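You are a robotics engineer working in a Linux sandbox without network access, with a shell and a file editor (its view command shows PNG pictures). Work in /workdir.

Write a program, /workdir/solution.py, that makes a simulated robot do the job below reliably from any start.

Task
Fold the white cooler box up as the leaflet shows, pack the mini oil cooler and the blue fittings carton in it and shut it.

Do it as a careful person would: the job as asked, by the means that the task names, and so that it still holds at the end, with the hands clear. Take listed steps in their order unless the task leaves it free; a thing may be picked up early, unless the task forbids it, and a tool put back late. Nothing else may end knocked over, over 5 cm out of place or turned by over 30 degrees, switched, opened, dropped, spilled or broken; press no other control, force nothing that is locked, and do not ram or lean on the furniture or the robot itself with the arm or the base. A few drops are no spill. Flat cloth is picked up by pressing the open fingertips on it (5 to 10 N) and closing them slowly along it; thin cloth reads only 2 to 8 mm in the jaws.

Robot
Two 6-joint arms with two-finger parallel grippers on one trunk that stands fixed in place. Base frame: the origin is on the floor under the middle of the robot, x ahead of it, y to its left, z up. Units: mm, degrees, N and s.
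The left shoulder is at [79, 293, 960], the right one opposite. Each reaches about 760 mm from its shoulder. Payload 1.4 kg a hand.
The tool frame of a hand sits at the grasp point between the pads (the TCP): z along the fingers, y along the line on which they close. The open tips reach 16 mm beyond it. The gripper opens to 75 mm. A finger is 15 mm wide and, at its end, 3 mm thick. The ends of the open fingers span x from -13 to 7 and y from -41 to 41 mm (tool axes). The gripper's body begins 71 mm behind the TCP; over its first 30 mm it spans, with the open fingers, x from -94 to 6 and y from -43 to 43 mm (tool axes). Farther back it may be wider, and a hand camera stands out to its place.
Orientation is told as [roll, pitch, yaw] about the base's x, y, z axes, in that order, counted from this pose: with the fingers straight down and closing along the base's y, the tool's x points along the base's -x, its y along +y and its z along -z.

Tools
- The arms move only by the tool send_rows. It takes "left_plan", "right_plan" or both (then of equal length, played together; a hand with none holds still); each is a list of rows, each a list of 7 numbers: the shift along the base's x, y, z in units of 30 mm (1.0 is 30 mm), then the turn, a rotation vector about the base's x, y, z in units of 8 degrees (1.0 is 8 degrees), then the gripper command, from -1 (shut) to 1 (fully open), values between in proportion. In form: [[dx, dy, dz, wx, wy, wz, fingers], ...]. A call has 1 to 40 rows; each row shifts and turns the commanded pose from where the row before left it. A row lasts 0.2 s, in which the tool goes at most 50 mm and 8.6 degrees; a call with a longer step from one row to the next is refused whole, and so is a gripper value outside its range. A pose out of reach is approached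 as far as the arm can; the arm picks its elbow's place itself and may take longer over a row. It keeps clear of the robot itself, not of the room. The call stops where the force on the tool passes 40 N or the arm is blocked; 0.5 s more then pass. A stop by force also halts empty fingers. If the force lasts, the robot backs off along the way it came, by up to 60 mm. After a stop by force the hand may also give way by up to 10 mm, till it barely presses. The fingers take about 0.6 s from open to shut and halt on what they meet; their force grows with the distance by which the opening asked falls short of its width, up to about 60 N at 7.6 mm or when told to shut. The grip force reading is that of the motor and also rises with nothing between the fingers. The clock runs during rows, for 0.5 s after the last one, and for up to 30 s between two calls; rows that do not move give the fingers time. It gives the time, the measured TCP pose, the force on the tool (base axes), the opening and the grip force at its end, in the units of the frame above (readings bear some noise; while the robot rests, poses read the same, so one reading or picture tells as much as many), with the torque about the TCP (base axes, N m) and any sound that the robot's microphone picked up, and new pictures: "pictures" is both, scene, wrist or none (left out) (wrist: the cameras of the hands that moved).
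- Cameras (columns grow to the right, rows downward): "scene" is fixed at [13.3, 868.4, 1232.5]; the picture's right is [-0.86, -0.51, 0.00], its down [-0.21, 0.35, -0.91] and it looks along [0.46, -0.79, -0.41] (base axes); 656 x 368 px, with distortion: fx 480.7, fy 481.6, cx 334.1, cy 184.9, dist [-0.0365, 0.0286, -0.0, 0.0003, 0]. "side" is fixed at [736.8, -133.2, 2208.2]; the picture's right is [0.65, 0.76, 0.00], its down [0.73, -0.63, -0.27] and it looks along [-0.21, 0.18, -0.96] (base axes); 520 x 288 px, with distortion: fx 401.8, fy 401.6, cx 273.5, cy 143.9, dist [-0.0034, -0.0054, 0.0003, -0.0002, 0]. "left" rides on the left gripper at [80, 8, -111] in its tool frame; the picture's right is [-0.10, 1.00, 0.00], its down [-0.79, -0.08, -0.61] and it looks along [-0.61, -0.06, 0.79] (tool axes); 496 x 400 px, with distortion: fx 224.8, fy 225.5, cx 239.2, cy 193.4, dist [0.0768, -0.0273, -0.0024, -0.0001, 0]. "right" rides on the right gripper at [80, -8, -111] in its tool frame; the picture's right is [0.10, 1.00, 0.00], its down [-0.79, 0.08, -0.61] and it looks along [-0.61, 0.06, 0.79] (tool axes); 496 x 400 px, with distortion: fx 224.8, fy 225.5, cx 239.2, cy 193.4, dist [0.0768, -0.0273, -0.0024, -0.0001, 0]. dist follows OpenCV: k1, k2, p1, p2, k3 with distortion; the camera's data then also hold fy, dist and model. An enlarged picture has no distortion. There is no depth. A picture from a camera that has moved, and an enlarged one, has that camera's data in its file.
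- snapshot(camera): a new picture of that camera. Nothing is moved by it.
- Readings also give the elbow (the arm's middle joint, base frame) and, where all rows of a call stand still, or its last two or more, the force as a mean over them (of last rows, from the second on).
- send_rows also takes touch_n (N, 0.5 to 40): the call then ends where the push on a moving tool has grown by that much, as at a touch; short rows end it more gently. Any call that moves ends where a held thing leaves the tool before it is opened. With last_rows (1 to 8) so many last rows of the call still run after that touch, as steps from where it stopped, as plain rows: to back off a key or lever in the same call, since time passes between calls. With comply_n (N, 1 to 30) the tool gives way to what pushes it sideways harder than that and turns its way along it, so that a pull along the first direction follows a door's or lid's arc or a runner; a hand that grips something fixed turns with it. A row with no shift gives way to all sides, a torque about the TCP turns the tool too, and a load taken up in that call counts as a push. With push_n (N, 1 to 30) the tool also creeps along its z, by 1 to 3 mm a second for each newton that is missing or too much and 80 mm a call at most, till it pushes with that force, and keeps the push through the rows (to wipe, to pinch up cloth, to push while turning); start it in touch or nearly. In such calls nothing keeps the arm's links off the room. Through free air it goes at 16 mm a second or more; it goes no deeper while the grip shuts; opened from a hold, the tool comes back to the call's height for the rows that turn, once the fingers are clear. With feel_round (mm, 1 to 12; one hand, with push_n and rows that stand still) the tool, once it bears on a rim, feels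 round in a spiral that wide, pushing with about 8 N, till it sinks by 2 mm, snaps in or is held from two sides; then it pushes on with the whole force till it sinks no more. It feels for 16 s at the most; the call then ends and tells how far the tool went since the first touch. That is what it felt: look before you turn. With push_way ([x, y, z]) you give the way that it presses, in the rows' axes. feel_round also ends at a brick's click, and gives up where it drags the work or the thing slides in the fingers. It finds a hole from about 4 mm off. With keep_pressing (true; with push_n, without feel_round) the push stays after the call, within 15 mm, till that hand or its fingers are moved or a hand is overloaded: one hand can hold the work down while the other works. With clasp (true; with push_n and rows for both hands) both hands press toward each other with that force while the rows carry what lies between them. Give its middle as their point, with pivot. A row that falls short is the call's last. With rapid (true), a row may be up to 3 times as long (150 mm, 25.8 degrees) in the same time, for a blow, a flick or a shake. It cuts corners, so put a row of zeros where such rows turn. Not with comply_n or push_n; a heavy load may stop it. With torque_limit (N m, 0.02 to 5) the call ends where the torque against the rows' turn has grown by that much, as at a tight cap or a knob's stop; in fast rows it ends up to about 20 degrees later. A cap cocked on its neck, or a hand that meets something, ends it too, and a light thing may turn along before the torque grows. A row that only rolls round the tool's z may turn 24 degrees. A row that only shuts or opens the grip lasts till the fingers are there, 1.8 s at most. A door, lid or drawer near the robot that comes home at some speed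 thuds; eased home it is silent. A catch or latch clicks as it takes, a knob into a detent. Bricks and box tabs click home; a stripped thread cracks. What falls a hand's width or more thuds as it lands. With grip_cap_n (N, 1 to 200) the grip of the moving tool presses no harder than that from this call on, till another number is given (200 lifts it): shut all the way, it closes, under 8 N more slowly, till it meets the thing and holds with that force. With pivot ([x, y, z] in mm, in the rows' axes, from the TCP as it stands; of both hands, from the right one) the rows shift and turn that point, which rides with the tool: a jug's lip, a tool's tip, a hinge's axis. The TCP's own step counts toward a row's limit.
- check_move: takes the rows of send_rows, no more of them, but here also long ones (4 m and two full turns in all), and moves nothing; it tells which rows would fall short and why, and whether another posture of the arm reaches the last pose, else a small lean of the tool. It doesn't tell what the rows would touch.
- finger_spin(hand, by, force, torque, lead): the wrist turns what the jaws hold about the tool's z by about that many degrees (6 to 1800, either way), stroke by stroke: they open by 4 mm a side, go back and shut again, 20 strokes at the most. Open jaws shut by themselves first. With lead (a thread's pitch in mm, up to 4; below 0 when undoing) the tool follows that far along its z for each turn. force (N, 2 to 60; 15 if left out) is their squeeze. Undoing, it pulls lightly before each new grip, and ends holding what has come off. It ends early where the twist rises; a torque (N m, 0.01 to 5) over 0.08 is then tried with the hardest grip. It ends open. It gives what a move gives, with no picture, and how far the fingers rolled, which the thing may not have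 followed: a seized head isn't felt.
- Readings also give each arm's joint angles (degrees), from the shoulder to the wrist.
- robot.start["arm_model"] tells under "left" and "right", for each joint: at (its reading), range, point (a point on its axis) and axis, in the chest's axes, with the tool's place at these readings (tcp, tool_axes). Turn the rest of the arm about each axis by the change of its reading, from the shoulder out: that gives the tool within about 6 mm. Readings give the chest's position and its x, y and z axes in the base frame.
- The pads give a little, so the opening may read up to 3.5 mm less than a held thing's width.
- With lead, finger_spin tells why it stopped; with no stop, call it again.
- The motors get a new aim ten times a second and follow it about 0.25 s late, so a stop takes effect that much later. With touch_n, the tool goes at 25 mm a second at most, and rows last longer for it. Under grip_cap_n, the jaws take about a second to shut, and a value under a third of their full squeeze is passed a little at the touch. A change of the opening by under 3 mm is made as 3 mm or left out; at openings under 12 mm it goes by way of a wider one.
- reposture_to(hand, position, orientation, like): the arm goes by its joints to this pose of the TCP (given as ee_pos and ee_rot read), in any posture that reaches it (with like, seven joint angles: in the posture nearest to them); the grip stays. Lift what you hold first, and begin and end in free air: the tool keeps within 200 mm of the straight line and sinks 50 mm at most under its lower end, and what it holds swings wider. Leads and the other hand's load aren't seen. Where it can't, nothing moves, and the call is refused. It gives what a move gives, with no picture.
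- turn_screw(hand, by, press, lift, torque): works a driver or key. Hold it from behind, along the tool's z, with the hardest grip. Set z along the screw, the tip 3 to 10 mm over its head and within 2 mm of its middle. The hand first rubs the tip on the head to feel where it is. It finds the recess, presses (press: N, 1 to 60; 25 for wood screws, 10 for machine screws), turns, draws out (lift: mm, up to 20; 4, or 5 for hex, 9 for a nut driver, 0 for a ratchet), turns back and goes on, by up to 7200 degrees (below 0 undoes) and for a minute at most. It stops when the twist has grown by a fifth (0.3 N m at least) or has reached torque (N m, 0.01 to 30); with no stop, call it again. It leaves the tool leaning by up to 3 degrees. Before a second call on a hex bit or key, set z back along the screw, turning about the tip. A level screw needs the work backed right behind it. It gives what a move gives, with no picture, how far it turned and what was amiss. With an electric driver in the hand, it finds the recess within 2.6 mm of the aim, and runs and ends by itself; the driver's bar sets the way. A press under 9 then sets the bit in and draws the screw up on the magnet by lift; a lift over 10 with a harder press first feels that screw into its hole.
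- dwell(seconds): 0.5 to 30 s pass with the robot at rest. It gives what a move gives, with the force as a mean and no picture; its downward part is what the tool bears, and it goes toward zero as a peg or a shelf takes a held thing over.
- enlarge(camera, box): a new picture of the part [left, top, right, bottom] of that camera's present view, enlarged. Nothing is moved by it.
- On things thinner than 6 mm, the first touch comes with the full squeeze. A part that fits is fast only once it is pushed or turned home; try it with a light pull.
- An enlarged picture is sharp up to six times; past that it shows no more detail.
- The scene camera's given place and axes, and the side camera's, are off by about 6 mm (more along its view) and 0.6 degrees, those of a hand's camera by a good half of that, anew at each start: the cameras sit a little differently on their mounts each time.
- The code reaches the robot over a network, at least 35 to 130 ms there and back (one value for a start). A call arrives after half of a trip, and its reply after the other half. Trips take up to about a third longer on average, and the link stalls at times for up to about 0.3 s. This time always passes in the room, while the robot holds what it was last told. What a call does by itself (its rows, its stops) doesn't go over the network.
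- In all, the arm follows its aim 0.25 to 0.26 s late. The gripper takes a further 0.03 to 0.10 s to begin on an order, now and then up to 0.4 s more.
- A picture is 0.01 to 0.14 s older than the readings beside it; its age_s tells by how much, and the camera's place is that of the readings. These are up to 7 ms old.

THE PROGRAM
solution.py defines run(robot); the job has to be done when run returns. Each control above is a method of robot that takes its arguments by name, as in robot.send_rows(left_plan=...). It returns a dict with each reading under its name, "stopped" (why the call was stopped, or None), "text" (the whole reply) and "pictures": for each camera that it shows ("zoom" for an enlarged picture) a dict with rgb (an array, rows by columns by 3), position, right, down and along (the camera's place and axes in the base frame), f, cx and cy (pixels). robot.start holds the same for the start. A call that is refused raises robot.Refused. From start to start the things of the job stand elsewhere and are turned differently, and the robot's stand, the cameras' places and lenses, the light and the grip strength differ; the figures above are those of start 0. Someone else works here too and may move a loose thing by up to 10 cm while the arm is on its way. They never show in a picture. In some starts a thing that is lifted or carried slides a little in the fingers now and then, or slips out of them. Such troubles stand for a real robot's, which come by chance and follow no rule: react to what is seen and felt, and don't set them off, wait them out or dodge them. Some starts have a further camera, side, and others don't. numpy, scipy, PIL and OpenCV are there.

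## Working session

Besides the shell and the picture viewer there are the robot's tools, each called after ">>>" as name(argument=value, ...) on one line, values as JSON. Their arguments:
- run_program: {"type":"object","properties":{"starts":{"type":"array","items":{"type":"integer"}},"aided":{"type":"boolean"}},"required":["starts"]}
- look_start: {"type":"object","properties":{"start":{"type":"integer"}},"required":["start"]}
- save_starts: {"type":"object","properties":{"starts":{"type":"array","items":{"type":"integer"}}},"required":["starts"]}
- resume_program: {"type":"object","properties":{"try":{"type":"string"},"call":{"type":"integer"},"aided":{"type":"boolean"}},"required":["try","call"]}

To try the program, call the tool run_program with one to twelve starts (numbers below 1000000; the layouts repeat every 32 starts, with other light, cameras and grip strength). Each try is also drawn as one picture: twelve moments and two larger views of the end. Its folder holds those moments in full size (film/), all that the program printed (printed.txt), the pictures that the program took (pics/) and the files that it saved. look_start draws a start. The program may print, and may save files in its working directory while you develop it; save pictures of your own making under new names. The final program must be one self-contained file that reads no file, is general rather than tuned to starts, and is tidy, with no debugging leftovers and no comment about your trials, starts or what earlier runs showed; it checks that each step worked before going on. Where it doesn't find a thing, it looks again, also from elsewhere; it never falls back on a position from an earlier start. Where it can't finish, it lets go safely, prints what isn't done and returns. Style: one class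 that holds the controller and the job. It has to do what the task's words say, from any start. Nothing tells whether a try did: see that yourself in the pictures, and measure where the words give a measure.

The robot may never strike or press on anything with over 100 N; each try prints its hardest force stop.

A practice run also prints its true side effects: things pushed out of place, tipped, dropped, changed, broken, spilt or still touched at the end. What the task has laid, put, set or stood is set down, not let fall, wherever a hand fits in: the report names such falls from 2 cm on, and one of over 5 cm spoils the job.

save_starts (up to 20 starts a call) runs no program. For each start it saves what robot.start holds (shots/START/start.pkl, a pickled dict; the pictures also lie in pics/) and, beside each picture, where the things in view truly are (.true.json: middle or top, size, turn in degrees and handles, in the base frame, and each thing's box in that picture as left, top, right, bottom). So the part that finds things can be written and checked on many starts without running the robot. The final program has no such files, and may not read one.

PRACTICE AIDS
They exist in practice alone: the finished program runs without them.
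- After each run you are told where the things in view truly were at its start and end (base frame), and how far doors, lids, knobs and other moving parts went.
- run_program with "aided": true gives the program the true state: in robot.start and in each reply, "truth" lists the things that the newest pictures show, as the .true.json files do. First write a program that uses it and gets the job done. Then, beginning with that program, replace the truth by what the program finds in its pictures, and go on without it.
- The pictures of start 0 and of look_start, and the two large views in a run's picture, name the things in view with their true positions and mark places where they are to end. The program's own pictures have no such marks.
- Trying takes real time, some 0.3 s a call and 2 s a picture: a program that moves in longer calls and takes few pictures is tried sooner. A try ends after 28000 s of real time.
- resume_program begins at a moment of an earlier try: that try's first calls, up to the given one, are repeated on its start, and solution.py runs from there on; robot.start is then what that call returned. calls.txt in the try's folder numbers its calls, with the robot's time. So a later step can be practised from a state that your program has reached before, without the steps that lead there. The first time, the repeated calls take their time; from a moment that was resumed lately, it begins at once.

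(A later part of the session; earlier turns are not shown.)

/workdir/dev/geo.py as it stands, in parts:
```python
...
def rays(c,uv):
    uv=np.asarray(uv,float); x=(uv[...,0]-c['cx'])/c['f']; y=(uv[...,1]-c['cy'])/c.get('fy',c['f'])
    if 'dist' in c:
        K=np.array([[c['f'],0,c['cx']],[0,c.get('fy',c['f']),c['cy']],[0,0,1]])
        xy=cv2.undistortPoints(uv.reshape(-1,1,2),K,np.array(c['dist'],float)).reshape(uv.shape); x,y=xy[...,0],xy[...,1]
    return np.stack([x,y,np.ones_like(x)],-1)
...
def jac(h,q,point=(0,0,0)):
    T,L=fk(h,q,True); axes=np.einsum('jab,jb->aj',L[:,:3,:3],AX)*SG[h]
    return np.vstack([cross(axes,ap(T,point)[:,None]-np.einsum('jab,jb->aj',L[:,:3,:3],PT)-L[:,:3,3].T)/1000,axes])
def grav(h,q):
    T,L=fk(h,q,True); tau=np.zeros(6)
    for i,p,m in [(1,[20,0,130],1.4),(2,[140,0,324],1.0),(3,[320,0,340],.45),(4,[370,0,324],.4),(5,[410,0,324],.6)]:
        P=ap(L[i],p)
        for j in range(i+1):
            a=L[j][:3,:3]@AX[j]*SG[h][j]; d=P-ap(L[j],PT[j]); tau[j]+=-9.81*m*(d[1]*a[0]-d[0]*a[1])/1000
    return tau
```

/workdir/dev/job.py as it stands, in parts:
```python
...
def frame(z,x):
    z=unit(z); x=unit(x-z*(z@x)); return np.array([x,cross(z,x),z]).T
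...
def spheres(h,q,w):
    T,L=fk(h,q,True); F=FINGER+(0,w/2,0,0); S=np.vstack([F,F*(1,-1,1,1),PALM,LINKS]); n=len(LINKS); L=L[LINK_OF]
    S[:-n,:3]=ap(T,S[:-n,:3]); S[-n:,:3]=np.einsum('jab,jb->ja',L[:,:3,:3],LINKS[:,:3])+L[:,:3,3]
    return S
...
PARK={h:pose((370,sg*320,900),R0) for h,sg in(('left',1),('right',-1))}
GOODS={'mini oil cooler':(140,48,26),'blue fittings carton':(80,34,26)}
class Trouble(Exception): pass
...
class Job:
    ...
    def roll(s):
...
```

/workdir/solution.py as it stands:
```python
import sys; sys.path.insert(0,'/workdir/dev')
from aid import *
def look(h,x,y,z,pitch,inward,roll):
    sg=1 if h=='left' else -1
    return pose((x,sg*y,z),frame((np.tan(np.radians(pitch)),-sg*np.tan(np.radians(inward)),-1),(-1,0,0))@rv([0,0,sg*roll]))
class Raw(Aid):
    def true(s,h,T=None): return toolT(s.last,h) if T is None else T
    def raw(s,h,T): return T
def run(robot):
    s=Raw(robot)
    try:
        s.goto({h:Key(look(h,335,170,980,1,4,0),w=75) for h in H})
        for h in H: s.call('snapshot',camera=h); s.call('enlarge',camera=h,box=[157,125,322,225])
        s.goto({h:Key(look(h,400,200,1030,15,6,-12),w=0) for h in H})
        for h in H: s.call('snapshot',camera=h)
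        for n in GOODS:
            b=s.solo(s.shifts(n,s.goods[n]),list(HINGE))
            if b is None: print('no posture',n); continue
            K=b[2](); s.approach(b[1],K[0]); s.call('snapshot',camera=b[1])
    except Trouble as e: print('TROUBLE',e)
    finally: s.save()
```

View /tmp/m.png

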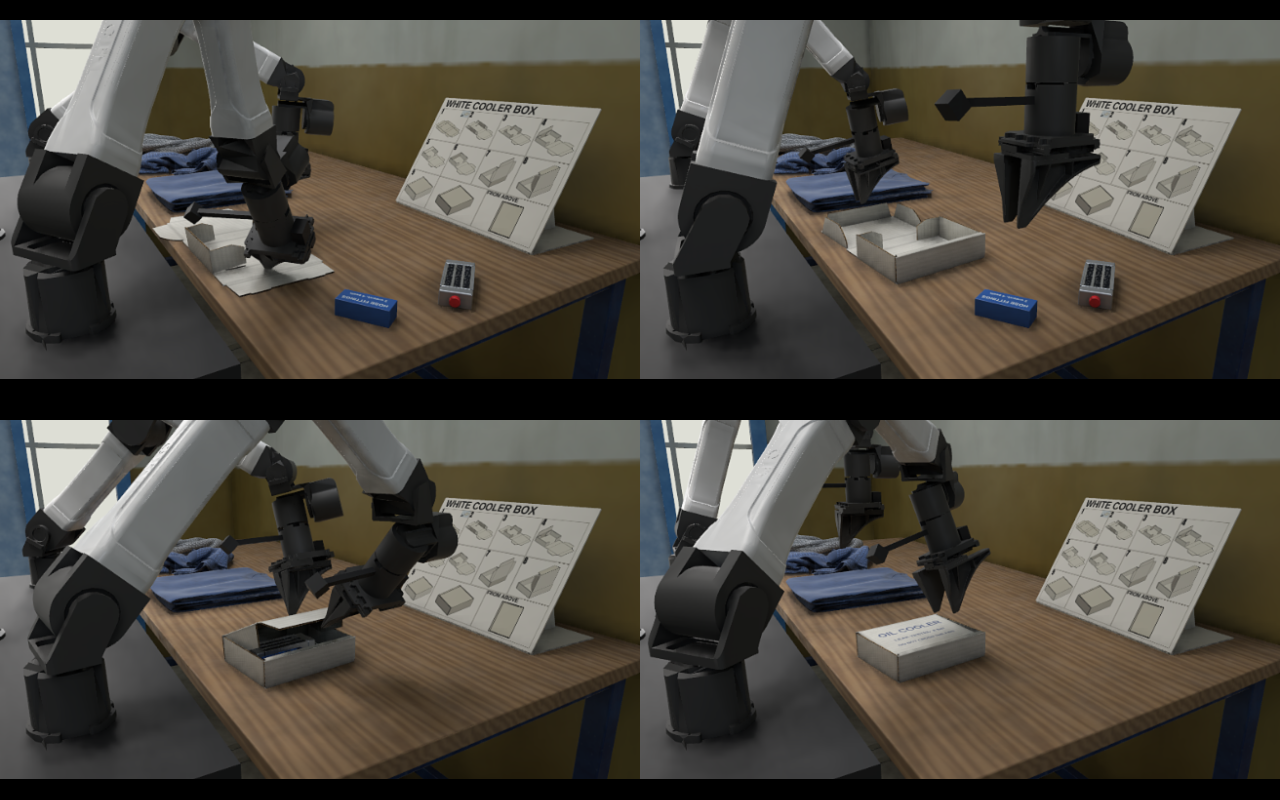

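```bash
cd /workdir; for r in 050 051 052 053; do echo "== $r"; sed -n '3,$p' runs/${r}_start10/solution.py | grep -v 'except\|finally\|try:'; cut -c1-150 runs/${r}_start10/printed.txt; done; tail -22 runs/049_start10/printed.txt | cut -c1-150; cut -c1-170 runs/064_start10/printed.txt
```

```text
== 050
def run(robot):
    s=Aid(robot); s.resume('049_start10',133)
        h='right'; K=[o[2] for o in s.rolls() if o[1]==h and o[2].args==(20,0,1)][0]()
        for k in K[8:10]: s.move(h,k); s.show('down',h)
        k=K[10]; w=k.w
        k=k.but(T=k.T@TF(None,(0,-np.sign(k.off[1])*(w-10)/2,0)),off=k.off*(1,6.5/abs(k.off[1]),1),w=10,rows=7)
        s.move(h,k.but(shut=False,rows=6),grip_cap_n=40); s.show('closing',h)
        s.move(h,k); s.show('shut',h); print(s.last['text'][-300:])
        s.move(h,k.but(F=-14*UP,rows=3)); s.show('press',h)
        s.move(h,k.but(F=Z3,rows=2),k.but(F=Z3,shut=False,w=26,rows=4),grip_cap_n=200); s.show('open',h)
        s.call('snapshot',camera='right')
134 t292 down r[ 20.8 -40.8 42.4] F[ 3 2 -8] w33 LS85 RS85 LF97 RF97 LB87 RB87 FW91 WT63 IW37 B373,59,741,0,0
135 t294 down r[ 20.6 -44.8 20.4] F[ 2 0 -7] w28 LS90 RS90 LF92 RF92 LB87 RB87 FW90 WT98 IW44 B373,59,741,0,0
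136 t296 closing r[ 20.5 -56.8 18 ] F[ 3 3 -2] w19 LS90 RS90 LF90 RF90 LB87 RB87 FW89 WT98 IW60 B373,59,741,0,0
137 t298 shut r[ 20.5 -56.8 18 ] F[ 2 3 -3] w19 LS90 RS90 LF90 RF90 LB87 RB87 FW89 WT98 IW60 B373,59,741,0,0
.2, 56.6, 87.2, 36.5]
right_elbow: [254.2, -154.0, 1102.0]
left joints allow a turn about the tool's z of: [130.0, -120.0]
right joints allow a turn about the tool's z of: [80.0, -160.0]
chest position: [-0.3, -0.1, 960.2]
chest axes: [[1.0, 0.0, 0.0003], [0.0, 1.0, 0.0001], [-0.0003, -0.0001, 1.0]]
138 t299 press r[ 21.5 -58.6 17 ] F[ -1 -1 -13] w19 LS90 RS90 LF90 RF90 LB87 RB87 FW89 WT97 IW61 B373,59,741,0,0
139 t301 open r[ 22.1 -59.4 21.8] F[-0 -0 -2] w26 LS90 RS90 LF90 RF90 LB87 RB87 FW88 WT96 IW54 B373,59,741,0,0
== 051
def run(robot):
    s=Aid(robot); s.resume('050_start10',136)
        h='right'; k=s.key[h]; _,u,e=s.hinge('FW'); p=s.P((20,-73,19))
        for lam in(6,12,18,24):
            k2=k.but(T=about(p,-e*lam*np.sign(cross(-e,-u)[2]))@k.T,F=2*UP-3*u,shut=True,rows=3)
            s.move(h,k2,grip_cap_n=50); s.show('rock %d'%lam,h)
        s.move(h,k.but(shut=True,F=-3*u-2*UP,rows=4)); s.show('back',h)
        s.move(h,k.but(shut=True,F=-3*u-16*UP,rows=4)); s.show('press',h)
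        s.move(h,k.but(F=Z3,shut=True,rows=2),k.but(F=Z3,shut=False,w=26,rows=4),grip_cap_n=200); s.show('open',h)
        s.call('snapshot',camera='right')
137 t297 rock 6 r[ 20.9 -59.1 21.9] F[-0 -0 4] w11 LS90 RS90 LF90 RF90 LB87 RB87 FW89 WT72 IW102 B373,59,741,0,0
138 t299 rock 12 r[ 21.4 -61.9 22.5] F[-6 -5 2] w12 LS90 RS90 LF90 RF90 LB87 RB87 FW90 WT68 IW108 B373,58,741,-1,0
139 t300 rock 18 r[ 21.2 -62.5 23.7] F[-1 -5 3] w14 LS90 RS90 LF90 RF90 LB87 RB87 FW89 WT58 IW112 B373,57,741,-1,0
140 t301 rock 24 r[ 21 -62.2 25.7] F[-2 -5 0] w16 LS90 RS90 LF90 RF90 LB87 RB87 FW89 WT44 IW119 B373,57,741,-1,0
141 t303 back r[ 18.9 -62.7 21.3] F[ 3 3 -0] w8 LS90 RS90 LF90 RF90 LB87 RB87 FW90 WT65 IW115 B373,57,741,-1,0
142 t304 press r[ 19.5 -63.9 19.5] F[ 1 2 -14] w8 LS90 RS90 LF90 RF90 LB87 RB87 FW90 WT65 IW115 B373,57,741,-1,0
143 t307 open r[ 21.4 -62.6 25.6] F[-1 -1 -1] w26 LS88 RS89 LF89 RF89 LB87 RB87 FW87 WT66 IW84 B373,57,741,-1,0
== 052
def run(robot):
    s=Aid(robot); s.resume('051_start10',141)
        h='right'; k=s.key[h]; _,u,e=s.hinge('FW'); p=s.P((20,-73,30))
        for lam in(-6,-12,-18,-24):
            k2=k.but(T=about(p,-e*lam*np.sign(cross(-e,-u)[2]))@k.T,F=-8*UP-3*u,shut=True,rows=3)
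            s.move(h,k2,grip_cap_n=40); s.show('rock %d'%lam,h); print([ (k,v) for k,v in s.last.items() if 'left' not in k and 'right' not in k and k not in('text','truth','pictures','arm_model') and 'chest' not in k])
        s.move(h,k2.but(F=Z3,shut=True,rows=2),k2.but(F=Z3,shut=False,w=30,rows=4),grip_cap_n=200); s.show('open',h)
        s.call('snapshot',camera='right')
142 t305 rock -6 r[ 20.3 -61 19.7] F[ 3 6 -6] w10 LS90 RS90 LF90 RF90 LB87 RB87 FW91 WT68 IW112 B373,57,741,-1,0
[('stopped', None), ('time', 304.6)]
143 t306 rock -12 r[ 20.6 -61.1 18.6] F[ 3 7 -6] w12 LS90 RS90 LF90 RF90 LB87 RB87 FW91 WT77 IW103 B374,57,741,-1,0
[('stopped', None), ('time', 306.3)]
   SOUND heard click, click
144 t308 rock -18 r[ 21.4 -61.5 18.2] F[-3 3 -8] w14 LS90 RS90 LF90 RF90 LB87 RB87 FW91 WT80 IW101 B374,57,741,-1,0
[('stopped', None), ('time', 307.9), ('heard', 'click, click')]
TROUBLE a pose is out of reach
== 053
def run(robot):
    s=Aid(robot); s.resume('052_start10',144)
        h='right'; k=s.key[h]; _,u,e=s.hinge('FW'); p=s.P((20,-73,30))
        k2=k.but(T=about(p,-e*14*np.sign(cross(-e,-u)[2]))@k.T,F=-3*UP,rows=3)
        s.move(h,k2); s.show('back',h)
        s.move(h,k2.but(F=Z3,shut=False,w=30,rows=4),grip_cap_n=200); s.show('open',h)
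        s.rise(*H); s.show('up')
        s.call('snapshot',camera='right')
145 t310 back r[ 21.1 -64.6 18.6] F[ 2 0 -0] w9 LS90 RS90 LF90 RF90 LB87 RB87 FW90 WT80 IW101 B374,57,741,-1,0
146 t311 open r[ 19.2 -68 19.5] F[ 0 -1 0] w30 LS90 RS90 LF90 RF90 LB87 RB87 FW90 WT79 IW100 B374,57,741,-1,0
147 t313 up LS90 RS90 LF90 RF90 LB87 RB87 FW90 WT79 IW100 B374,57,742,-1,0
   nip IW left (18, 0, 1, 50)
117 t271 top l[ -16.5 -112 -4.8] F[ 4 4 -19] w30 LS84 RS92 LF87 RF83 LB87 RB87 WT3 IW8 B371,59,742,0,0
118 t273 nipped l[ -25.6 -115.4 38 ] F[ 3 -4 0] w65 LS84 RS85 LF87 RF80 LB87 RB87 WT2 IW8 B372,59,742,0,0
   team right cost 8 gap 52 holder [-0.  30.   1.5] [ 3.  -6.2 -7.2] -22.0
   (20, 0, 1)
125 t284 [-159 6] r[ 22.2 -162.5 4.8] F[2 2 0] w0 LS84 RS85 LF87 RF80 LB87 RB87 WT3 IW8 B373,59,741,0,0
126 t285 [-148 30] r[ 22.3 -152.3 34.4] F[ 2 4 -0] w0 LS84 RS85 LF87 RF80 LB87 RB87 FW9 WT12 IW19 B373,59,741,0,0
127 t286 [-124 55] r[ 22.7 -129 56.6] F[-0 4 1] w0 LS84 RS85 LF87 RF80 LB87 RB87 FW18 WT26 IW29 B373,59,741,0,0
128 t287 [-91 71] r[ 18.5 -93.3 71 ] F[-0 2 -1] w0 LS84 RS83 LF87 RF82 LB87 RB87 FW54 WT26 IW21 B373,59,741,0,0
129 t288 [-55 71] r[ 19.9 -54.5 70.8] F[ 2 2 -1] w0 LS84 RS82 LF89 RF90 LB87 RB87 FW88 WT23 IW19 B373,59,741,0,0
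131 t289 [-47 63] r[ 20.9 -42.7 65.6] F[-1 1 -4] w38 LS84 RS82 LF96 RF94 LB87 RB87 FW91 WT33 IW26 B373,59,741,0,0
133 t291 [-44 53] r[ 21.3 -40.6 53.4] F[ 1 -0 -5] w39 LS84 RS82 LF95 RF97 LB87 RB87 FW90 WT52 IW28 B373,59,741,0,0
134 t292 [-46 41] r[ 22.5 -45.2 49.5] F[-0 -2 -8] w31 LS84 RS84 LF96 RF97 LB87 RB87 FW90 WT59 IW28 B373,59,741,0,0
135 t293 [-52 32] r[ 21.1 -52.3 45.2] F[ 1 -1 -9] w22 LS86 RS86 LF96 RF96 LB87 RB87 FW90 WT68 IW31 B373,59,741,0,0
136 t294 [-58 26] r[ 20.7 -55.9 42.6] F[ 2 2 -6] w17 LS88 RS88 LF94 RF94 LB87 RB87 FW90 WT83 IW27 B373,59,741,0,0
137 t301 shut r[ 21.1 -58.3 42 ] F[ 2 3 -8] w11 LS90 RS90 LF91 RF91 LB87 RB87 FW91 WT98 IW22 B373,59,741,0,0
   team left cost 0 gap 65 holder [  0.  -68.5  47. ] [-0.   6.4 -7.7] -15.0
   (0, 0, -90, 32)
267 t524 up l[ -1 178.3 139.6] F[-2 -1 2] w0 LS90 RS90 LF90 RF90 LB88 RB87 FW91 WT79 IW100 LW96 BW49 LID5 TK49 RW87 B408,1,741,8,0
268 t527 pushed l[-1.9 -0.2 87.3] F[ 1 -3 -2] w0 r[ -2.5 -68.9 44.4] F[ 1 5 -15] w0 LB90 RB90 BW91 LID60 B408,2,741,8,0
   (0, 12, -1)
   (0, 0, -1)
272 t532 near l[-2 -0 86.6] F[ 1 -2 -1] w0 r[ -2.6 -66.7 106.5] F[ 1 -1 0] w56 FW90 B408,1,741,8,0
273 t533 touch l[-1.7 -0.3 86.6] F[ 1 -2 -1] w0 r[ -1.6 -70.2 95.9] F[-1 1 -0] w56 LID63 TK53 B408,2,741,8,0
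274 t536 left l[-0.5 88 4.6] F[ 0 -1 -0] w0 r[ -1.3 -70.9 95.9] F[-0 0 -2] w56 B408,2,741,8,0
275 t538 stop l[ 2.3 79.5 -2.9] F[ -0 -1 -16] w0 r[ -1.3 -70.9 95.9] F[-1 0 -2] w56 B408,2,741,8,0
276 t540 g3 [-61 88] tip [-69 83] r[ -2.3 -59.9 89.2] F[ 2 2 -0] w60 RB89 BW84 LID69 TK70 B408,2,741,8,0
277 t541 g4 [-58 82] tip [-64 78] r[ -2.4 -53.8 84.9] F[ 1 3 -1] w53 TK81 B408,5,741,8,0
280 t544 settled tip [-66 74] r[ -1.7 -55.7 81.4] F[ 1 2 -2] w53 LID70 B408,5,741,8,0
281 t545 g5 [-56 74] tip [-66 60] r[ -1.4 -54.1 72 ] F[-2 1 -2] w47 BW85 LID75 TK86 B408,5,741,8,0
284 t547 settled tip [-66 59] r[ -1.1 -55 71.7] F[ 1 1 -1] w47 B408,5,741,8,0
285 t548 g6 [-57 60] tip [-67 50] r[ -1.6 -56.5 62.5] F[-0 1 -0] w47 LID78 B408,5,741,8,0
288 t550 settled tip [-68 49] r[ -0.2 -57.3 61 ] F[ 1 1 -0] w47 B408,5,741,8,0
289 t552 g7 [-59 44] tip [-64 42] r[ 2.4 -56.4 51.4] F[ 1 2 -2] w46 LID80 TK91 B408,5,741,8,0
290 t554 g8 [-16 57] tip [-64 23] r[ 9.4 -21.3 56.9] F[ 2 0 -1] w49 BW87 LID87 TK90 B409,4,741,8,0
293 t560 g9 [-17 43] tip [-63 2] r[ 8.8 -28 41.5] F[ 1 1 -3] w55 LID96 TK84 B409,4,741,8,0
294 t561 g10 [-17 43] tip [-63 2] r[ 9.1 -28.6 40.5] F[ 2 -0 -9] w55 B409,4,741,8,0
296 t571 g11 [-17 88] tip [-63 2] r[ 12.4 -27.6 87.2] F[-1 -1 1] w55 B409,5,741,8,0
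297 t582 end B409,5,741,8,0
```

```bash
cd /workdir; mkdir -p src; cat > src/a_geo.py <<'E'
"""Folds the flat blank into a box as its leaflet shows, packs the cooler and the carton, and shuts the lid.

Lengths are in mm, angles in degrees and forces in N. A pose is a 4 x 4 matrix. The box's own frame lies
in the middle of its base, with x towards its right side and y towards its lid.
"""
import itertools
from collections import Counter
from functools import lru_cache,partial
from types import SimpleNamespace

import cv2
import numpy as np
from scipy.spatial.transform import Rotation

# ---- Geometry

UP=np.array([0,0,1.])
ZERO=np.zeros(3)
def unit(v):
    v=np.asarray(v,float); return v/np.sqrt(v@v)
def norm(v): return np.linalg.norm(v,axis=-1)
def cross(a,b): return np.array([a[1]*b[2]-a[2]*b[1],a[2]*b[0]-a[0]*b[2],a[0]*b[1]-a[1]*b[0]])
def cos_sin(angle): return np.cos(np.radians(angle)),np.sin(np.radians(angle))
def tan(angle): return np.tan(np.radians(angle))
def ramp(value,low,high): return np.clip((value-low)/(high-low),0,1)
def rot(vector): return cv2.Rodrigues(np.radians(np.asarray(vector,float)))[0]
def rotvec(R): return np.degrees(Rotation.from_matrix(R).as_rotvec())
def TF(R,p):
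    T=np.eye(4); T[:3,:3]=R; T[:3,3]=p; return T
def shift(p): return TF(np.eye(3),p)
def inv(T): return TF(T[:3,:3].T,-T[:3,:3].T@T[:3,3])
def at(T,points): return np.asarray(points,float)@T[:3,:3].T+T[:3,3]
def about(point,vector):
    R=rot(vector); return TF(R,point-R@point)
def twist(x): return TF(rot(x[3:]),x[:3])
def untwist(T): return np.r_[T[:3,3],rotvec(T[:3,:3])]
def apart(A,B):
    """The distance and the angle between two poses."""
    return norm(A[:3,3]-B[:3,3]),norm(rotvec(A[:3,:3]@B[:3,:3].T))
def blend(A,B,t): return TF(rot(rotvec(B[:3,:3]@A[:3,:3].T)*t)@A[:3,:3],A[:3,3]*(1-t)+B[:3,3]*t)
def axes(z,x):
    z=unit(z); x=unit(x-z*(z@x)); return np.array([x,cross(z,x),z]).T
def distances(A,B): return np.sqrt(np.maximum((A*A).sum(1)[:,None]+(B*B).sum(1)-2*A@B.T,0))

# ---- The robot

HANDS=('left','right')
OTHER={'left':'right','right':'left'}
SIDE={'left':1,'right':-1}
SHOULDER={h:np.array([60,SIDE[h]*300,960.]) for h in HANDS}
JOINT_AXIS=np.array([[0,0,1],[0,1,0],[0,1,0],[0,1,0],[0,0,-1],[1,0,0.]])
JOINT_POINT=np.array([[0,0,0],[20,0,0],[20,0,264],[265,0,324],[339,0,324],[339,0,324.]])
JOINT_ZERO=np.array([0,0,90,0,90,0.])
JOINT_SIGN={'left':np.array([-1,1,1,1,-1,-1.]),'right':np.ones(6)}
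JOINT_LOW=np.array([-148,-88,2,-88,2,-118.])
JOINT_HIGH=np.array([173,118,175,88,178,118.])
STIFFNESS=np.array([80,80,80,10,10,10.])  # N m per radian
FRICTION=np.array([.25,.85,.55,.55,.5,.4])  # degrees by which a joint trails its command
LINK_MASS=np.array([0,1.4,1.,.45,.4,.6])
LINK_MIDDLE=np.array([[0,0,0],[20,0,130],[140,0,324],[320,0,340],[370,0,324],[410,0,324.]])
SCREW=np.array([np.block([[np.cross(np.eye(3),a),np.cross(p,a)[:,None]],[np.zeros(4)]]) for a,p in zip(JOINT_AXIS,JOINT_POINT)])
TOOL=TF([[0,0,1],[0,1,0],[-1,0,0]],(505.3,0,280))
DOWN=np.diag([-1.,1,-1])
TIP=np.array([0,0,16.])
# Spheres (x, y, z, radius) round a finger, the hand and the links.
FINGER=np.array([(0,2,5,9),(-10,5,-18,16),(-22,10,-45,23)])
PALM=np.array([(x,y*side,z,27) for x,y,z in((-15,22,-85),(-70,22,-85),(-44,40,-105)) for side in(1,-1)]+[(-44,0,-135,38),(82,0,-113,24),(35,0,-118,14)])
ARM=np.array([(339,0,324,43),(339,0,380,40),(300,0,385,40),(265,0,324,50),(210,0,324,46),(150,0,324,41),(90,0,320,41.)])
ARM_LINK=[4,3,3,3,2,2,2]
def links(hand,q):
    a=np.radians((q-JOINT_ZERO)*JOINT_SIGN[hand])[:,None,None]; L=np.eye(4)+np.sin(a)*SCREW+(1-np.cos(a))*(SCREW@SCREW); L[0,:3,3]+=SHOULDER[hand]
    for j in range(1,6): L[j]=L[j-1]@L[j]
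    return L
def on_links(L,points): return np.einsum('jab,jb->ja',L[:,:3,:3],points)+L[:,:3,3]
def joint_axes(hand,L): return np.einsum('jab,jb->aj',L[:,:3,:3],JOINT_AXIS)*JOINT_SIGN[hand]
def fk(hand,q): return links(hand,q)[5]@TOOL
def ik(hand,T):
    """The joint angles for a tool pose, or None if it is too far away."""
    R=T[:3,:3]; wrist=T[:3,3]-166.3*R[:,2]-44*R[:,0]-SHOULDER[hand]; swing=np.arctan2(wrist[1],wrist[0])
    M=rot(-UP*np.degrees(swing))@R@TOOL[:3,:3].T; yaw=np.arcsin(np.clip(-M[1,0],-1,1)); pitch=(np.arctan2(-M[2,0],M[0,0])+np.pi/2)%(2*np.pi)-np.pi/2
    M=(rot([0,np.degrees(pitch),0])@rot(-UP*np.degrees(yaw))).T@M
    out,up=np.hypot(*wrist[:2])-20-74*np.cos(pitch),wrist[2]+74*np.sin(pitch); upper,fore=264,np.hypot(245,60)
    cosine=(out**2+up**2-upper**2-fore**2)/(2*upper*fore)
    if abs(cosine)>1: return None
    bend=np.arccos(cosine); shoulder=np.arctan2(out,up)-np.arctan2(fore*np.sin(bend),upper+fore*cosine); elbow=bend-np.arctan2(245,60)
    return np.degrees([swing,shoulder,elbow,pitch-shoulder-elbow,yaw,np.arctan2(M[2,1],M[1,1])])*JOINT_SIGN[hand]+JOINT_ZERO
def weight_torques(hand,q):
    L=links(hand,q); a=joint_axes(hand,L); outer=lambda v:np.cumsum(v[::-1],0)[::-1]
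    lever=outer(on_links(L,LINK_MIDDLE)*LINK_MASS[:,None])-on_links(L,JOINT_POINT)*outer(LINK_MASS)[:,None]
    return -9.81e-3*(lever[:,1]*a[0]-lever[:,0]*a[1])
def jacobian(hand,q,point):
    L=links(hand,q); a=joint_axes(hand,L)
    return np.vstack([cross(a,(at(L[5]@TOOL,point)-on_links(L,JOINT_POINT)).T)/1000,a])
def strain(hand,q,point,force,moment=ZERO):
    """How far the soft joints' command has to lie beyond them to exert a force."""
    return np.degrees(jacobian(hand,q,point).T@np.r_[force,moment]/STIFFNESS)
def slack(q): return min((q-JOINT_LOW).min(),(JOINT_HIGH-q).min(),q[2]-18)
def spheres(hand,q,width):
    L=links(hand,q); finger=FINGER+(0,width/2,0,0); S=np.vstack([finger,finger*(1,-1,1,1),PALM]); S[:,:3]=at(L[5]@TOOL,S[:,:3])
    return np.vstack([S,np.c_[on_links(L[ARM_LINK],ARM[:,:3]),ARM[:,3]]])
def gap(A,B): return (distances(A[:,:3],B[:,:3])-A[:,None,3]-B[:,3]).min()
def off_platform(S): return (np.hypot(np.maximum(S[:,0]-160,0),np.maximum(S[:,2]-845,0))-S[:,3]).min()
@lru_cache
def skin(width):
    """Points on the hand's outline, in the tool frame."""
    finger=np.vstack([np.linspace(a,b,7) for a,b in(((6.5,3,16),(6.5,21,-50)),((-5,3,16),(-75,10,-55)),((0,3,16),(-35,18,-55)))])+(0,width/2,0)
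    body=[(x,y,z) for x in(6,-27,-60,-94) for y,z in((15,-71),(45,-71),(67,-95))]
    half=np.vstack([finger,body,[(104,8,-115),(82,20,-95),(-44,50,-160),(6,0,-160),(-94,0,-160)]]); return np.vstack([half,half*(1,-1,1)])
def clearance(T,width,points):
    """About how far the nearest of these points is from the hand."""
    x,y,z=at(inv(T),points).T; y=abs(y); depth=16-z; thick=3+.16*depth+.2*np.clip(depth-25,0,40)
    finger=np.max([-depth,depth-87,x-6.5,(-5-depth-x)*.7,width/2-y,y-width/2-thick],0); body=np.max([z+71,-200-z,x-6.5,-94-x,y-np.clip(-26-z,45,67)],0)
    camera=np.sqrt((x-np.clip(x,0,82))**2+y**2+(z+113)**2)-np.where(x>55,24,12)
    return min(finger.min(),body.min(),camera.min())
def tool_pose(reading,hand): return TF(Rotation.from_euler('xyz',reading[hand+'_ee_rot'],degrees=True).as_matrix()@DOWN,reading[hand+'_ee_pos'])
def pose(point,R,contact=TIP):
    """The tool pose with these axes that has its contact point at a given place."""
    return TF(R,np.asarray(point,float)-R@contact)
def corner(R,way):
    """The point of the shut fingertips that lies foremost along a direction."""
    corners=np.array([(x,y,15.5) for x in(5.5,-4) for y in(2.5,-2.5)]); lead=corners@R.T@way; weight=np.exp((lead-lead.max())/.7)
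    return weight@corners/weight.sum()
def leaning(hand,point,lean,roll=0,swing=0):
    """Tool axes for work at a point, with the fingers leaning away from the shoulder."""
    out=rot(UP*swing)@unit((point-SHOULDER[hand])*(1,1,0)); cos,sin=cos_sin(lean)
    return axes(out*sin-UP*cos,-out)@rot(UP*roll)
def raised(hand,T,height):
    """A pose above another, leaning as much more as the arm needs to get there."""
    tip=at(T,TIP)+UP*height; axis=unit(cross(tip-SHOULDER[hand],UP))
    for lean in range(0,60,3):
        goal=pose(tip,rot(axis*lean)@T[:3,:3]); q=ik(hand,goal)
        if q is not None and q[2]>34 and q[3]>-84: return goal
    return shift(UP*height)@T
PARK={h:pose((370,SIDE[h]*320,900),DOWN) for h in HANDS}
LOOKOUTS=[{h:pose((x,SIDE[h]*y,z),axes((tan(ahead),-SIDE[h]*tan(inward),-1),(-1,0,0))@rot(UP*SIDE[h]*roll)) for h in HANDS}
          for x,y,z,ahead,inward,roll in((315,170,980,0,4,0),(400,200,1030,15,6,-12),(420,270,960,8,10,35),(470,130,950,14,0,-30))]
class Key:
    """A wanted tool pose with an opening, and the force and moment that its contact point is to exert."""
    def __init__(s,T,force=ZERO,width=0,contact=TIP,rows=1,moment=ZERO,shut=False):
        s.T,s.width,s.rows,s.shut=T,width,rows,shut; s.force,s.contact,s.moment=np.array([force,contact,moment],float)
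    def but(s,**changes): return Key(**{**vars(s),'rows':1,**changes})
    def slack(s,**changes): return s.but(force=ZERO,moment=ZERO,**changes)
    def towards(s,goal,t):
        mixed={n:getattr(s,n)*(1-t)+getattr(goal,n)*t for n in('force','width','contact','moment')}
        return Key(blend(s.T,goal.T,t),shut=goal.shut,**mixed)
class Trouble(Exception):
    """A step did not go as planned."""

# ---- The blank and the goods

TABLE=740.
# Panel: (parent, a point on the crease, the way out across it). RS is the right side, RF and RB its front and
# back ears, RW the lid's right wing (L: left), FW the front wall, WT the wall top, IW the inner wall, BW the
# back wall and TK the tuck flap.
HINGE={'RS':(None,(91.5,0),(1,0)),'LS':(None,(-91.5,0),(-1,0)),
 'RF':('RS',(115,-68.2),(0,-1)),'RB':('RS',(115,68.2),(0,1)),'LF':('LS',(-115,-68.2),(0,-1)),'LB':('LS',(-115,68.2),(0,1)),
 'FW':(None,(0,-71.6),(0,-1)),'WT':('FW',(0,-116.7),(0,-1)),'IW':('WT',(0,-123.5),(0,-1)),
 'BW':(None,(0,71.5),(0,1)),'LID':('BW',(0,116.5),(0,1)),'RW':('LID',(87.1,195),(1,0)),'LW':('LID',(-87.1,195),(-1,0)),'TK':('LID',(0,249.7),(0,1))}
PANELS=[None,*HINGE]
def mirror(outline): return [(-x,y) for x,y in outline[::-1]]
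def whole(half): return half+mirror(half)
SHAPE={None:whole([(91.5,-71.6),(91.5,71.5)]),'RS':[(91.5,-68.2),(136.5,-68.2),(136.5,68.2),(91.5,68.2)],
 'RF':[(95,-127),(124.4,-127),(134.4,-107),(134.4,-68.2),(95,-68.2)],'RB':[(95,68.2),(134.4,68.2),(134.4,101),(124.3,120.4),(95,120.4)],
 'FW':whole([(92.9,-116.7),(92.9,-71.6)]),'WT':whole([(88.4,-123.5),(88.4,-116.7)]),'IW':whole([(85.4,-166.6),(88.3,-123.5)]),
 'BW':whole([(92.9,71.5),(92.9,116.5)]),'LID':whole([(87.1,116.5),(87.1,249.7)]),'TK':whole([(81.5,249.7),(70,286)]),
 'RW':[(87.1,123.3),(94.4,124.7),(100.2,128.3),(109,137.3),(116.3,148.7),(123.8,163.5),(123.8,228.2),(87.1,243)]}
SHAPE.update({'L'+part:mirror(SHAPE['R'+part]) for part in'SFBW'})
TAB=[(35.3,-169.6),(65.5,-169.6),(68,-166.6),(33,-166.6)]
SLOT=[(31.7,-68),(69,-68),(69,-62.7),(31.7,-62.7)]
# Convex pieces as (panel, outline, whether its faces are white).
PIECES=[(n,SHAPE[n],True) for n in PANELS]+[('IW',TAB,True),('IW',mirror(TAB),True),(None,SLOT,False),(None,mirror(SLOT),False)]
MIDDLE=shift((0,55,0))
COOLER,CARTON='mini oil cooler','blue fittings carton'
SIZE={COOLER:(140,48,26),CARTON:(80,34,26)}
BERTH={COOLER:shift((0,24,1.5)),CARTON:shift((-25,-31,1.5))}
def lying(x,y,yaw,z=TABLE+1.5): return TF(rot(UP*yaw),(x,y,z))
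def planar(T): return np.array([T[0,3],T[1,3],np.degrees(np.arctan2(T[1,0],T[0,0]))])
def chain(name): return [] if name is None else chain(HINGE[name][0])+[name]
def crease(name):
    """A point on a crease, the way out across it and its axis, in the flat blank."""
    _,point,out=HINGE[name]; out=np.r_[out,0.]; return np.r_[point,0.],out,cross(out,UP)
def panel(name,folds):
    """Where a panel of the flat blank goes when the creases are bent by these angles."""
    if name is None: return np.eye(4)
    point,_,axis=crease(name); return panel(HINGE[name][0],folds)@about(point,axis*folds.get(name,0))
def borders(outline):
    """Start, end and outward normal of each of an outline's edges."""
    corners=np.pad(np.array(outline,float),((0,0),(0,1)))
    return [(a,b,unit(cross(b-a,UP))) for a,b in zip(corners,np.roll(corners,-1,0))]
def rim(outline,step): return np.vstack([np.linspace(a,b,int(norm(b-a)/step)+1,endpoint=False) for a,b,_ in borders(outline)])
def rectangle(length,width): return whole([(length/2,-width/2),(length/2,width/2)])
RIM={n:rim(SHAPE[n],9) for n in PANELS}
def cloud(folds,names=PANELS): return np.vstack([at(panel(n,folds),RIM[n]) for n in names])
def is_crease(name,a,b):
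    joined=[crease(n) for n in HINGE if name in(n,HINGE[n][0])]
    return any(abs((a-point)@out)+abs((b-point)@out)<.5 for point,out,_ in joined)
def slabs():
    """The planes that bound each piece, and whether they show white."""
    planes=np.tile([0,0,1.,-99],(len(PIECES),10,1)); white=np.zeros(planes.shape[:2],bool)
    for i,(name,outline,card) in enumerate(PIECES):
        half=1.5 if card else 1.6; faces=[((0,0,1,-half),card),((0,0,-1,-half),card)]
        faces+=[((*out,-out@a),card and is_crease(name,a,b)) for a,b,out in borders(outline)]
        planes[i,:len(faces)],white[i,:len(faces)]=zip(*faces)
    return planes,white
def cut_edges():
    """Points along the cut edges: their places, outward normals and panels."""
    found=[]
    for name,outline,_ in PIECES:
        for a,b,out in borders(outline):
            count=int((norm(b-a)-1)/5)
            if not is_crease(name,a,b): found+=[(a+(b-a)*(i+.5)/count+UP*z,out,PANELS.index(name)) for i in range(count) for z in(1.5,-1.5)]
    return map(np.array,zip(*found))
PLANES,PLANE_WHITE=slabs()
EDGE,EDGE_OUT,EDGE_PANEL=cut_edges()
PIECE_PANEL=[PANELS.index(name) for name,_,_ in PIECES]
MOVES=np.array([[hinge in chain(name) for hinge in HINGE] for name in PANELS])
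def cast(frames,eye,rays):
    """How far rays go before they meet the box, and whether they meet white card there."""
    local=np.linalg.inv(frames)[PIECE_PANEL]; planes=(PLANES@local).astype('f4')
    height=planes@np.r_[eye,1].astype('f4'); slope=planes[...,:3]@rays.T.astype('f4'); reach=-height[...,None]/np.where(slope==0,1e-9,slope)
    enter=np.where(slope<0,reach,0); near=enter.max(1); near[near>np.where(slope<0,np.inf,reach).min(1)]=np.inf
    piece,ray=near.argmin(0),np.arange(len(rays)); depth=near[piece,ray]
    return depth,PLANE_WHITE[piece,enter[piece,:,ray].argmax(1)]&np.isfinite(depth)

# ---- Pictures

def camera_pose(camera): return TF(np.c_[camera['right'],camera['down'],camera['along']],camera['position'])
def project(camera,points):
    z=np.maximum(points[...,2],1); x,y=points[...,0]/z,points[...,1]/z
    if 'dist' in camera:
        k1,k2,p1,p2,k3=map(float,camera['dist']); r2=np.minimum(x*x+y*y,2.6); scale=1+r2*(k1+r2*(k2+r2*k3))
        x,y=x*scale+2*p1*x*y+p2*(r2+2*x*x),y*scale+p1*(r2+2*y*y)+2*p2*x*y
    return np.stack([camera['cx']+camera['f']*x,camera['cy']+camera.get('fy',camera['f'])*y],-1)
def gradient(camera,points):
    """How the pixels of points in the camera's frame move with them."""
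    return np.stack([project(camera,points+step)-project(camera,points-step) for step in np.eye(3)*.5],-1)
def sample(image,pixels):
    flat=pixels.reshape(-1,2).astype('f4'); padded=np.pad(flat,((0,1024-len(flat)%1024),(0,0))).reshape(-1,1024,2)
    return cv2.remap(image,padded,None,cv2.INTER_LINEAR).ravel()[:len(flat)].reshape(pixels.shape[:-1])
def fill(image,pixels,value=1): cv2.fillConvexPoly(image,cv2.convexHull(np.clip(pixels,-9999,9999).round().astype('i4')),value)
def grown(mask,radius): return cv2.dilate(mask.astype('u1'),cv2.getStructuringElement(cv2.MORPH_ELLIPSE,(2*radius+1,)*2))>0
def hand_mask(camera,tool,width):
    """The pixels that a hand covers in its own camera, given the tool's pose in that camera."""
    mask=np.zeros(camera['rgb'].shape[:2],'u1'); knuckle=[(6.5,0,-10),(6.5,7,-10),(-30,0,-10),(-30,5,-10)]
    for side,part in itertools.product((1,-1),([(6.5,0,16),(-5,0,16),(6.5,3,16),(-5,3,16)],[(6.5,0,-62),(6.5,23,-62),(6.5,23,-48),(-94,0,-62),(-94,10,-62)])):
        fill(mask,project(camera,at(tool,(np.array(knuckle+part)+(0,width/2,0))*(1,side,1))))
    fill(mask,project(camera,at(tool,list(itertools.product((6,-94),(-60,60),(-60,-100))))))
    return mask
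def colours(rgb,seen):
    """How much each pixel looks like card, wood and so on, after a white balance on the palest ones."""
    rgb=cv2.GaussianBlur(rgb.astype('f4'),(0,0),.7); pale=np.where(seen,rgb.min(2),0); rgb/=rgb[pale>=np.percentile(pale,97)].mean(0)
    r,g,b=np.moveaxis(rgb+.03,2,0); warm,red=np.log(r/b),np.log(r/g); least=rgb.min(2); white=np.maximum(least-.8*(rgb.max(2)-least),0)
    return {'white':white,'card':ramp(white,.15,.35),'wood':ramp(warm,.25,.4)*ramp(red,.08,.16)*ramp(red,.8,.6)*ramp(red/np.maximum(warm,.1),.22,.3),
            'blue':ramp(-warm,.45,.85),'red':ramp(red,.65,1.),'dark':ramp(rgb.max(2),.36,.18)*ramp(abs(warm),.6,.35),'grey':ramp(abs(warm),.42,.22)}
def find_edges(image,pixels,normals,reach):
    """The best step from light to dark along each normal: its offset, and its contrast from 0 to 1."""
    steps=np.arange(-reach-2.5,reach+2.51,.5); values=sample(image,pixels[:,None]+normals[:,None]*steps[:,None])
    contrast=(values[:,:-8]-values[:,8:])/np.maximum(values[:,:-8],.25); fall=values[:,2:-6]-values[:,6:-2]; steps=steps[4:-4]
    peak=(fall[:,1:-1]>=fall[:,:-2])&(fall[:,1:-1]>fall[:,2:]); merit=peak*np.minimum(contrast[:,1:-1],.6)*np.exp(-(steps[1:-1]/(reach+1))**2)
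    i,k=np.arange(len(pixels)),merit.argmax(1)+1; a,b,c=fall[i,k-1],fall[i,k],fall[i,k+1]
    return steps[k]+.5*np.clip(.5*(a-c)/np.minimum(a-2*b+c,-1e-6),-1,1),contrast[i,k]*peak[i,k-1]
E
python3 - <<'E'
import sys,time; sys.path[:0]=['/workdir/src','/workdir/dev']
import a_geo as A, geo as G, numpy as np
q=np.array([20,19,88.3,72.3,80,20.])
for h in A.HANDS:
    print(abs(A.fk(h,q)-G.fk(h,q)).max(),A.ik(h,A.fk(h,q)),abs(A.weight_torques(h,q)-G.grav(h,q)).max(),abs(A.jacobian(h,q,(1,2,3))-G.jac(h,q,(1,2,3))).max())
print(len(A.EDGE),A.PLANE_WHITE.sum(1))
F=np.array([A.panel(n,{}) for n in A.PANELS]); eye=np.array([0,0,300.]); r=A.EDGE-eye-A.EDGE_OUT*2; r/=A.norm(r)[:,None]
t=time.time(); d,w=A.cast(F,eye,r); print(time.time()-t,w.mean())
E
```

```text
0.0 [20.  19.  88.3 72.3 80.  20. ] 8.881784197001252e-16 1.1102230246251565e-16
0.0 [20.  19.  88.3 72.3 80.  20. ] 8.881784197001252e-16 8.326672684688674e-17
776 [6 5 5 3 3 3 3 4 4 3 4 6 3 3 3 2 2 0 0]
0.005639076232910156 0.9278350515463918
```

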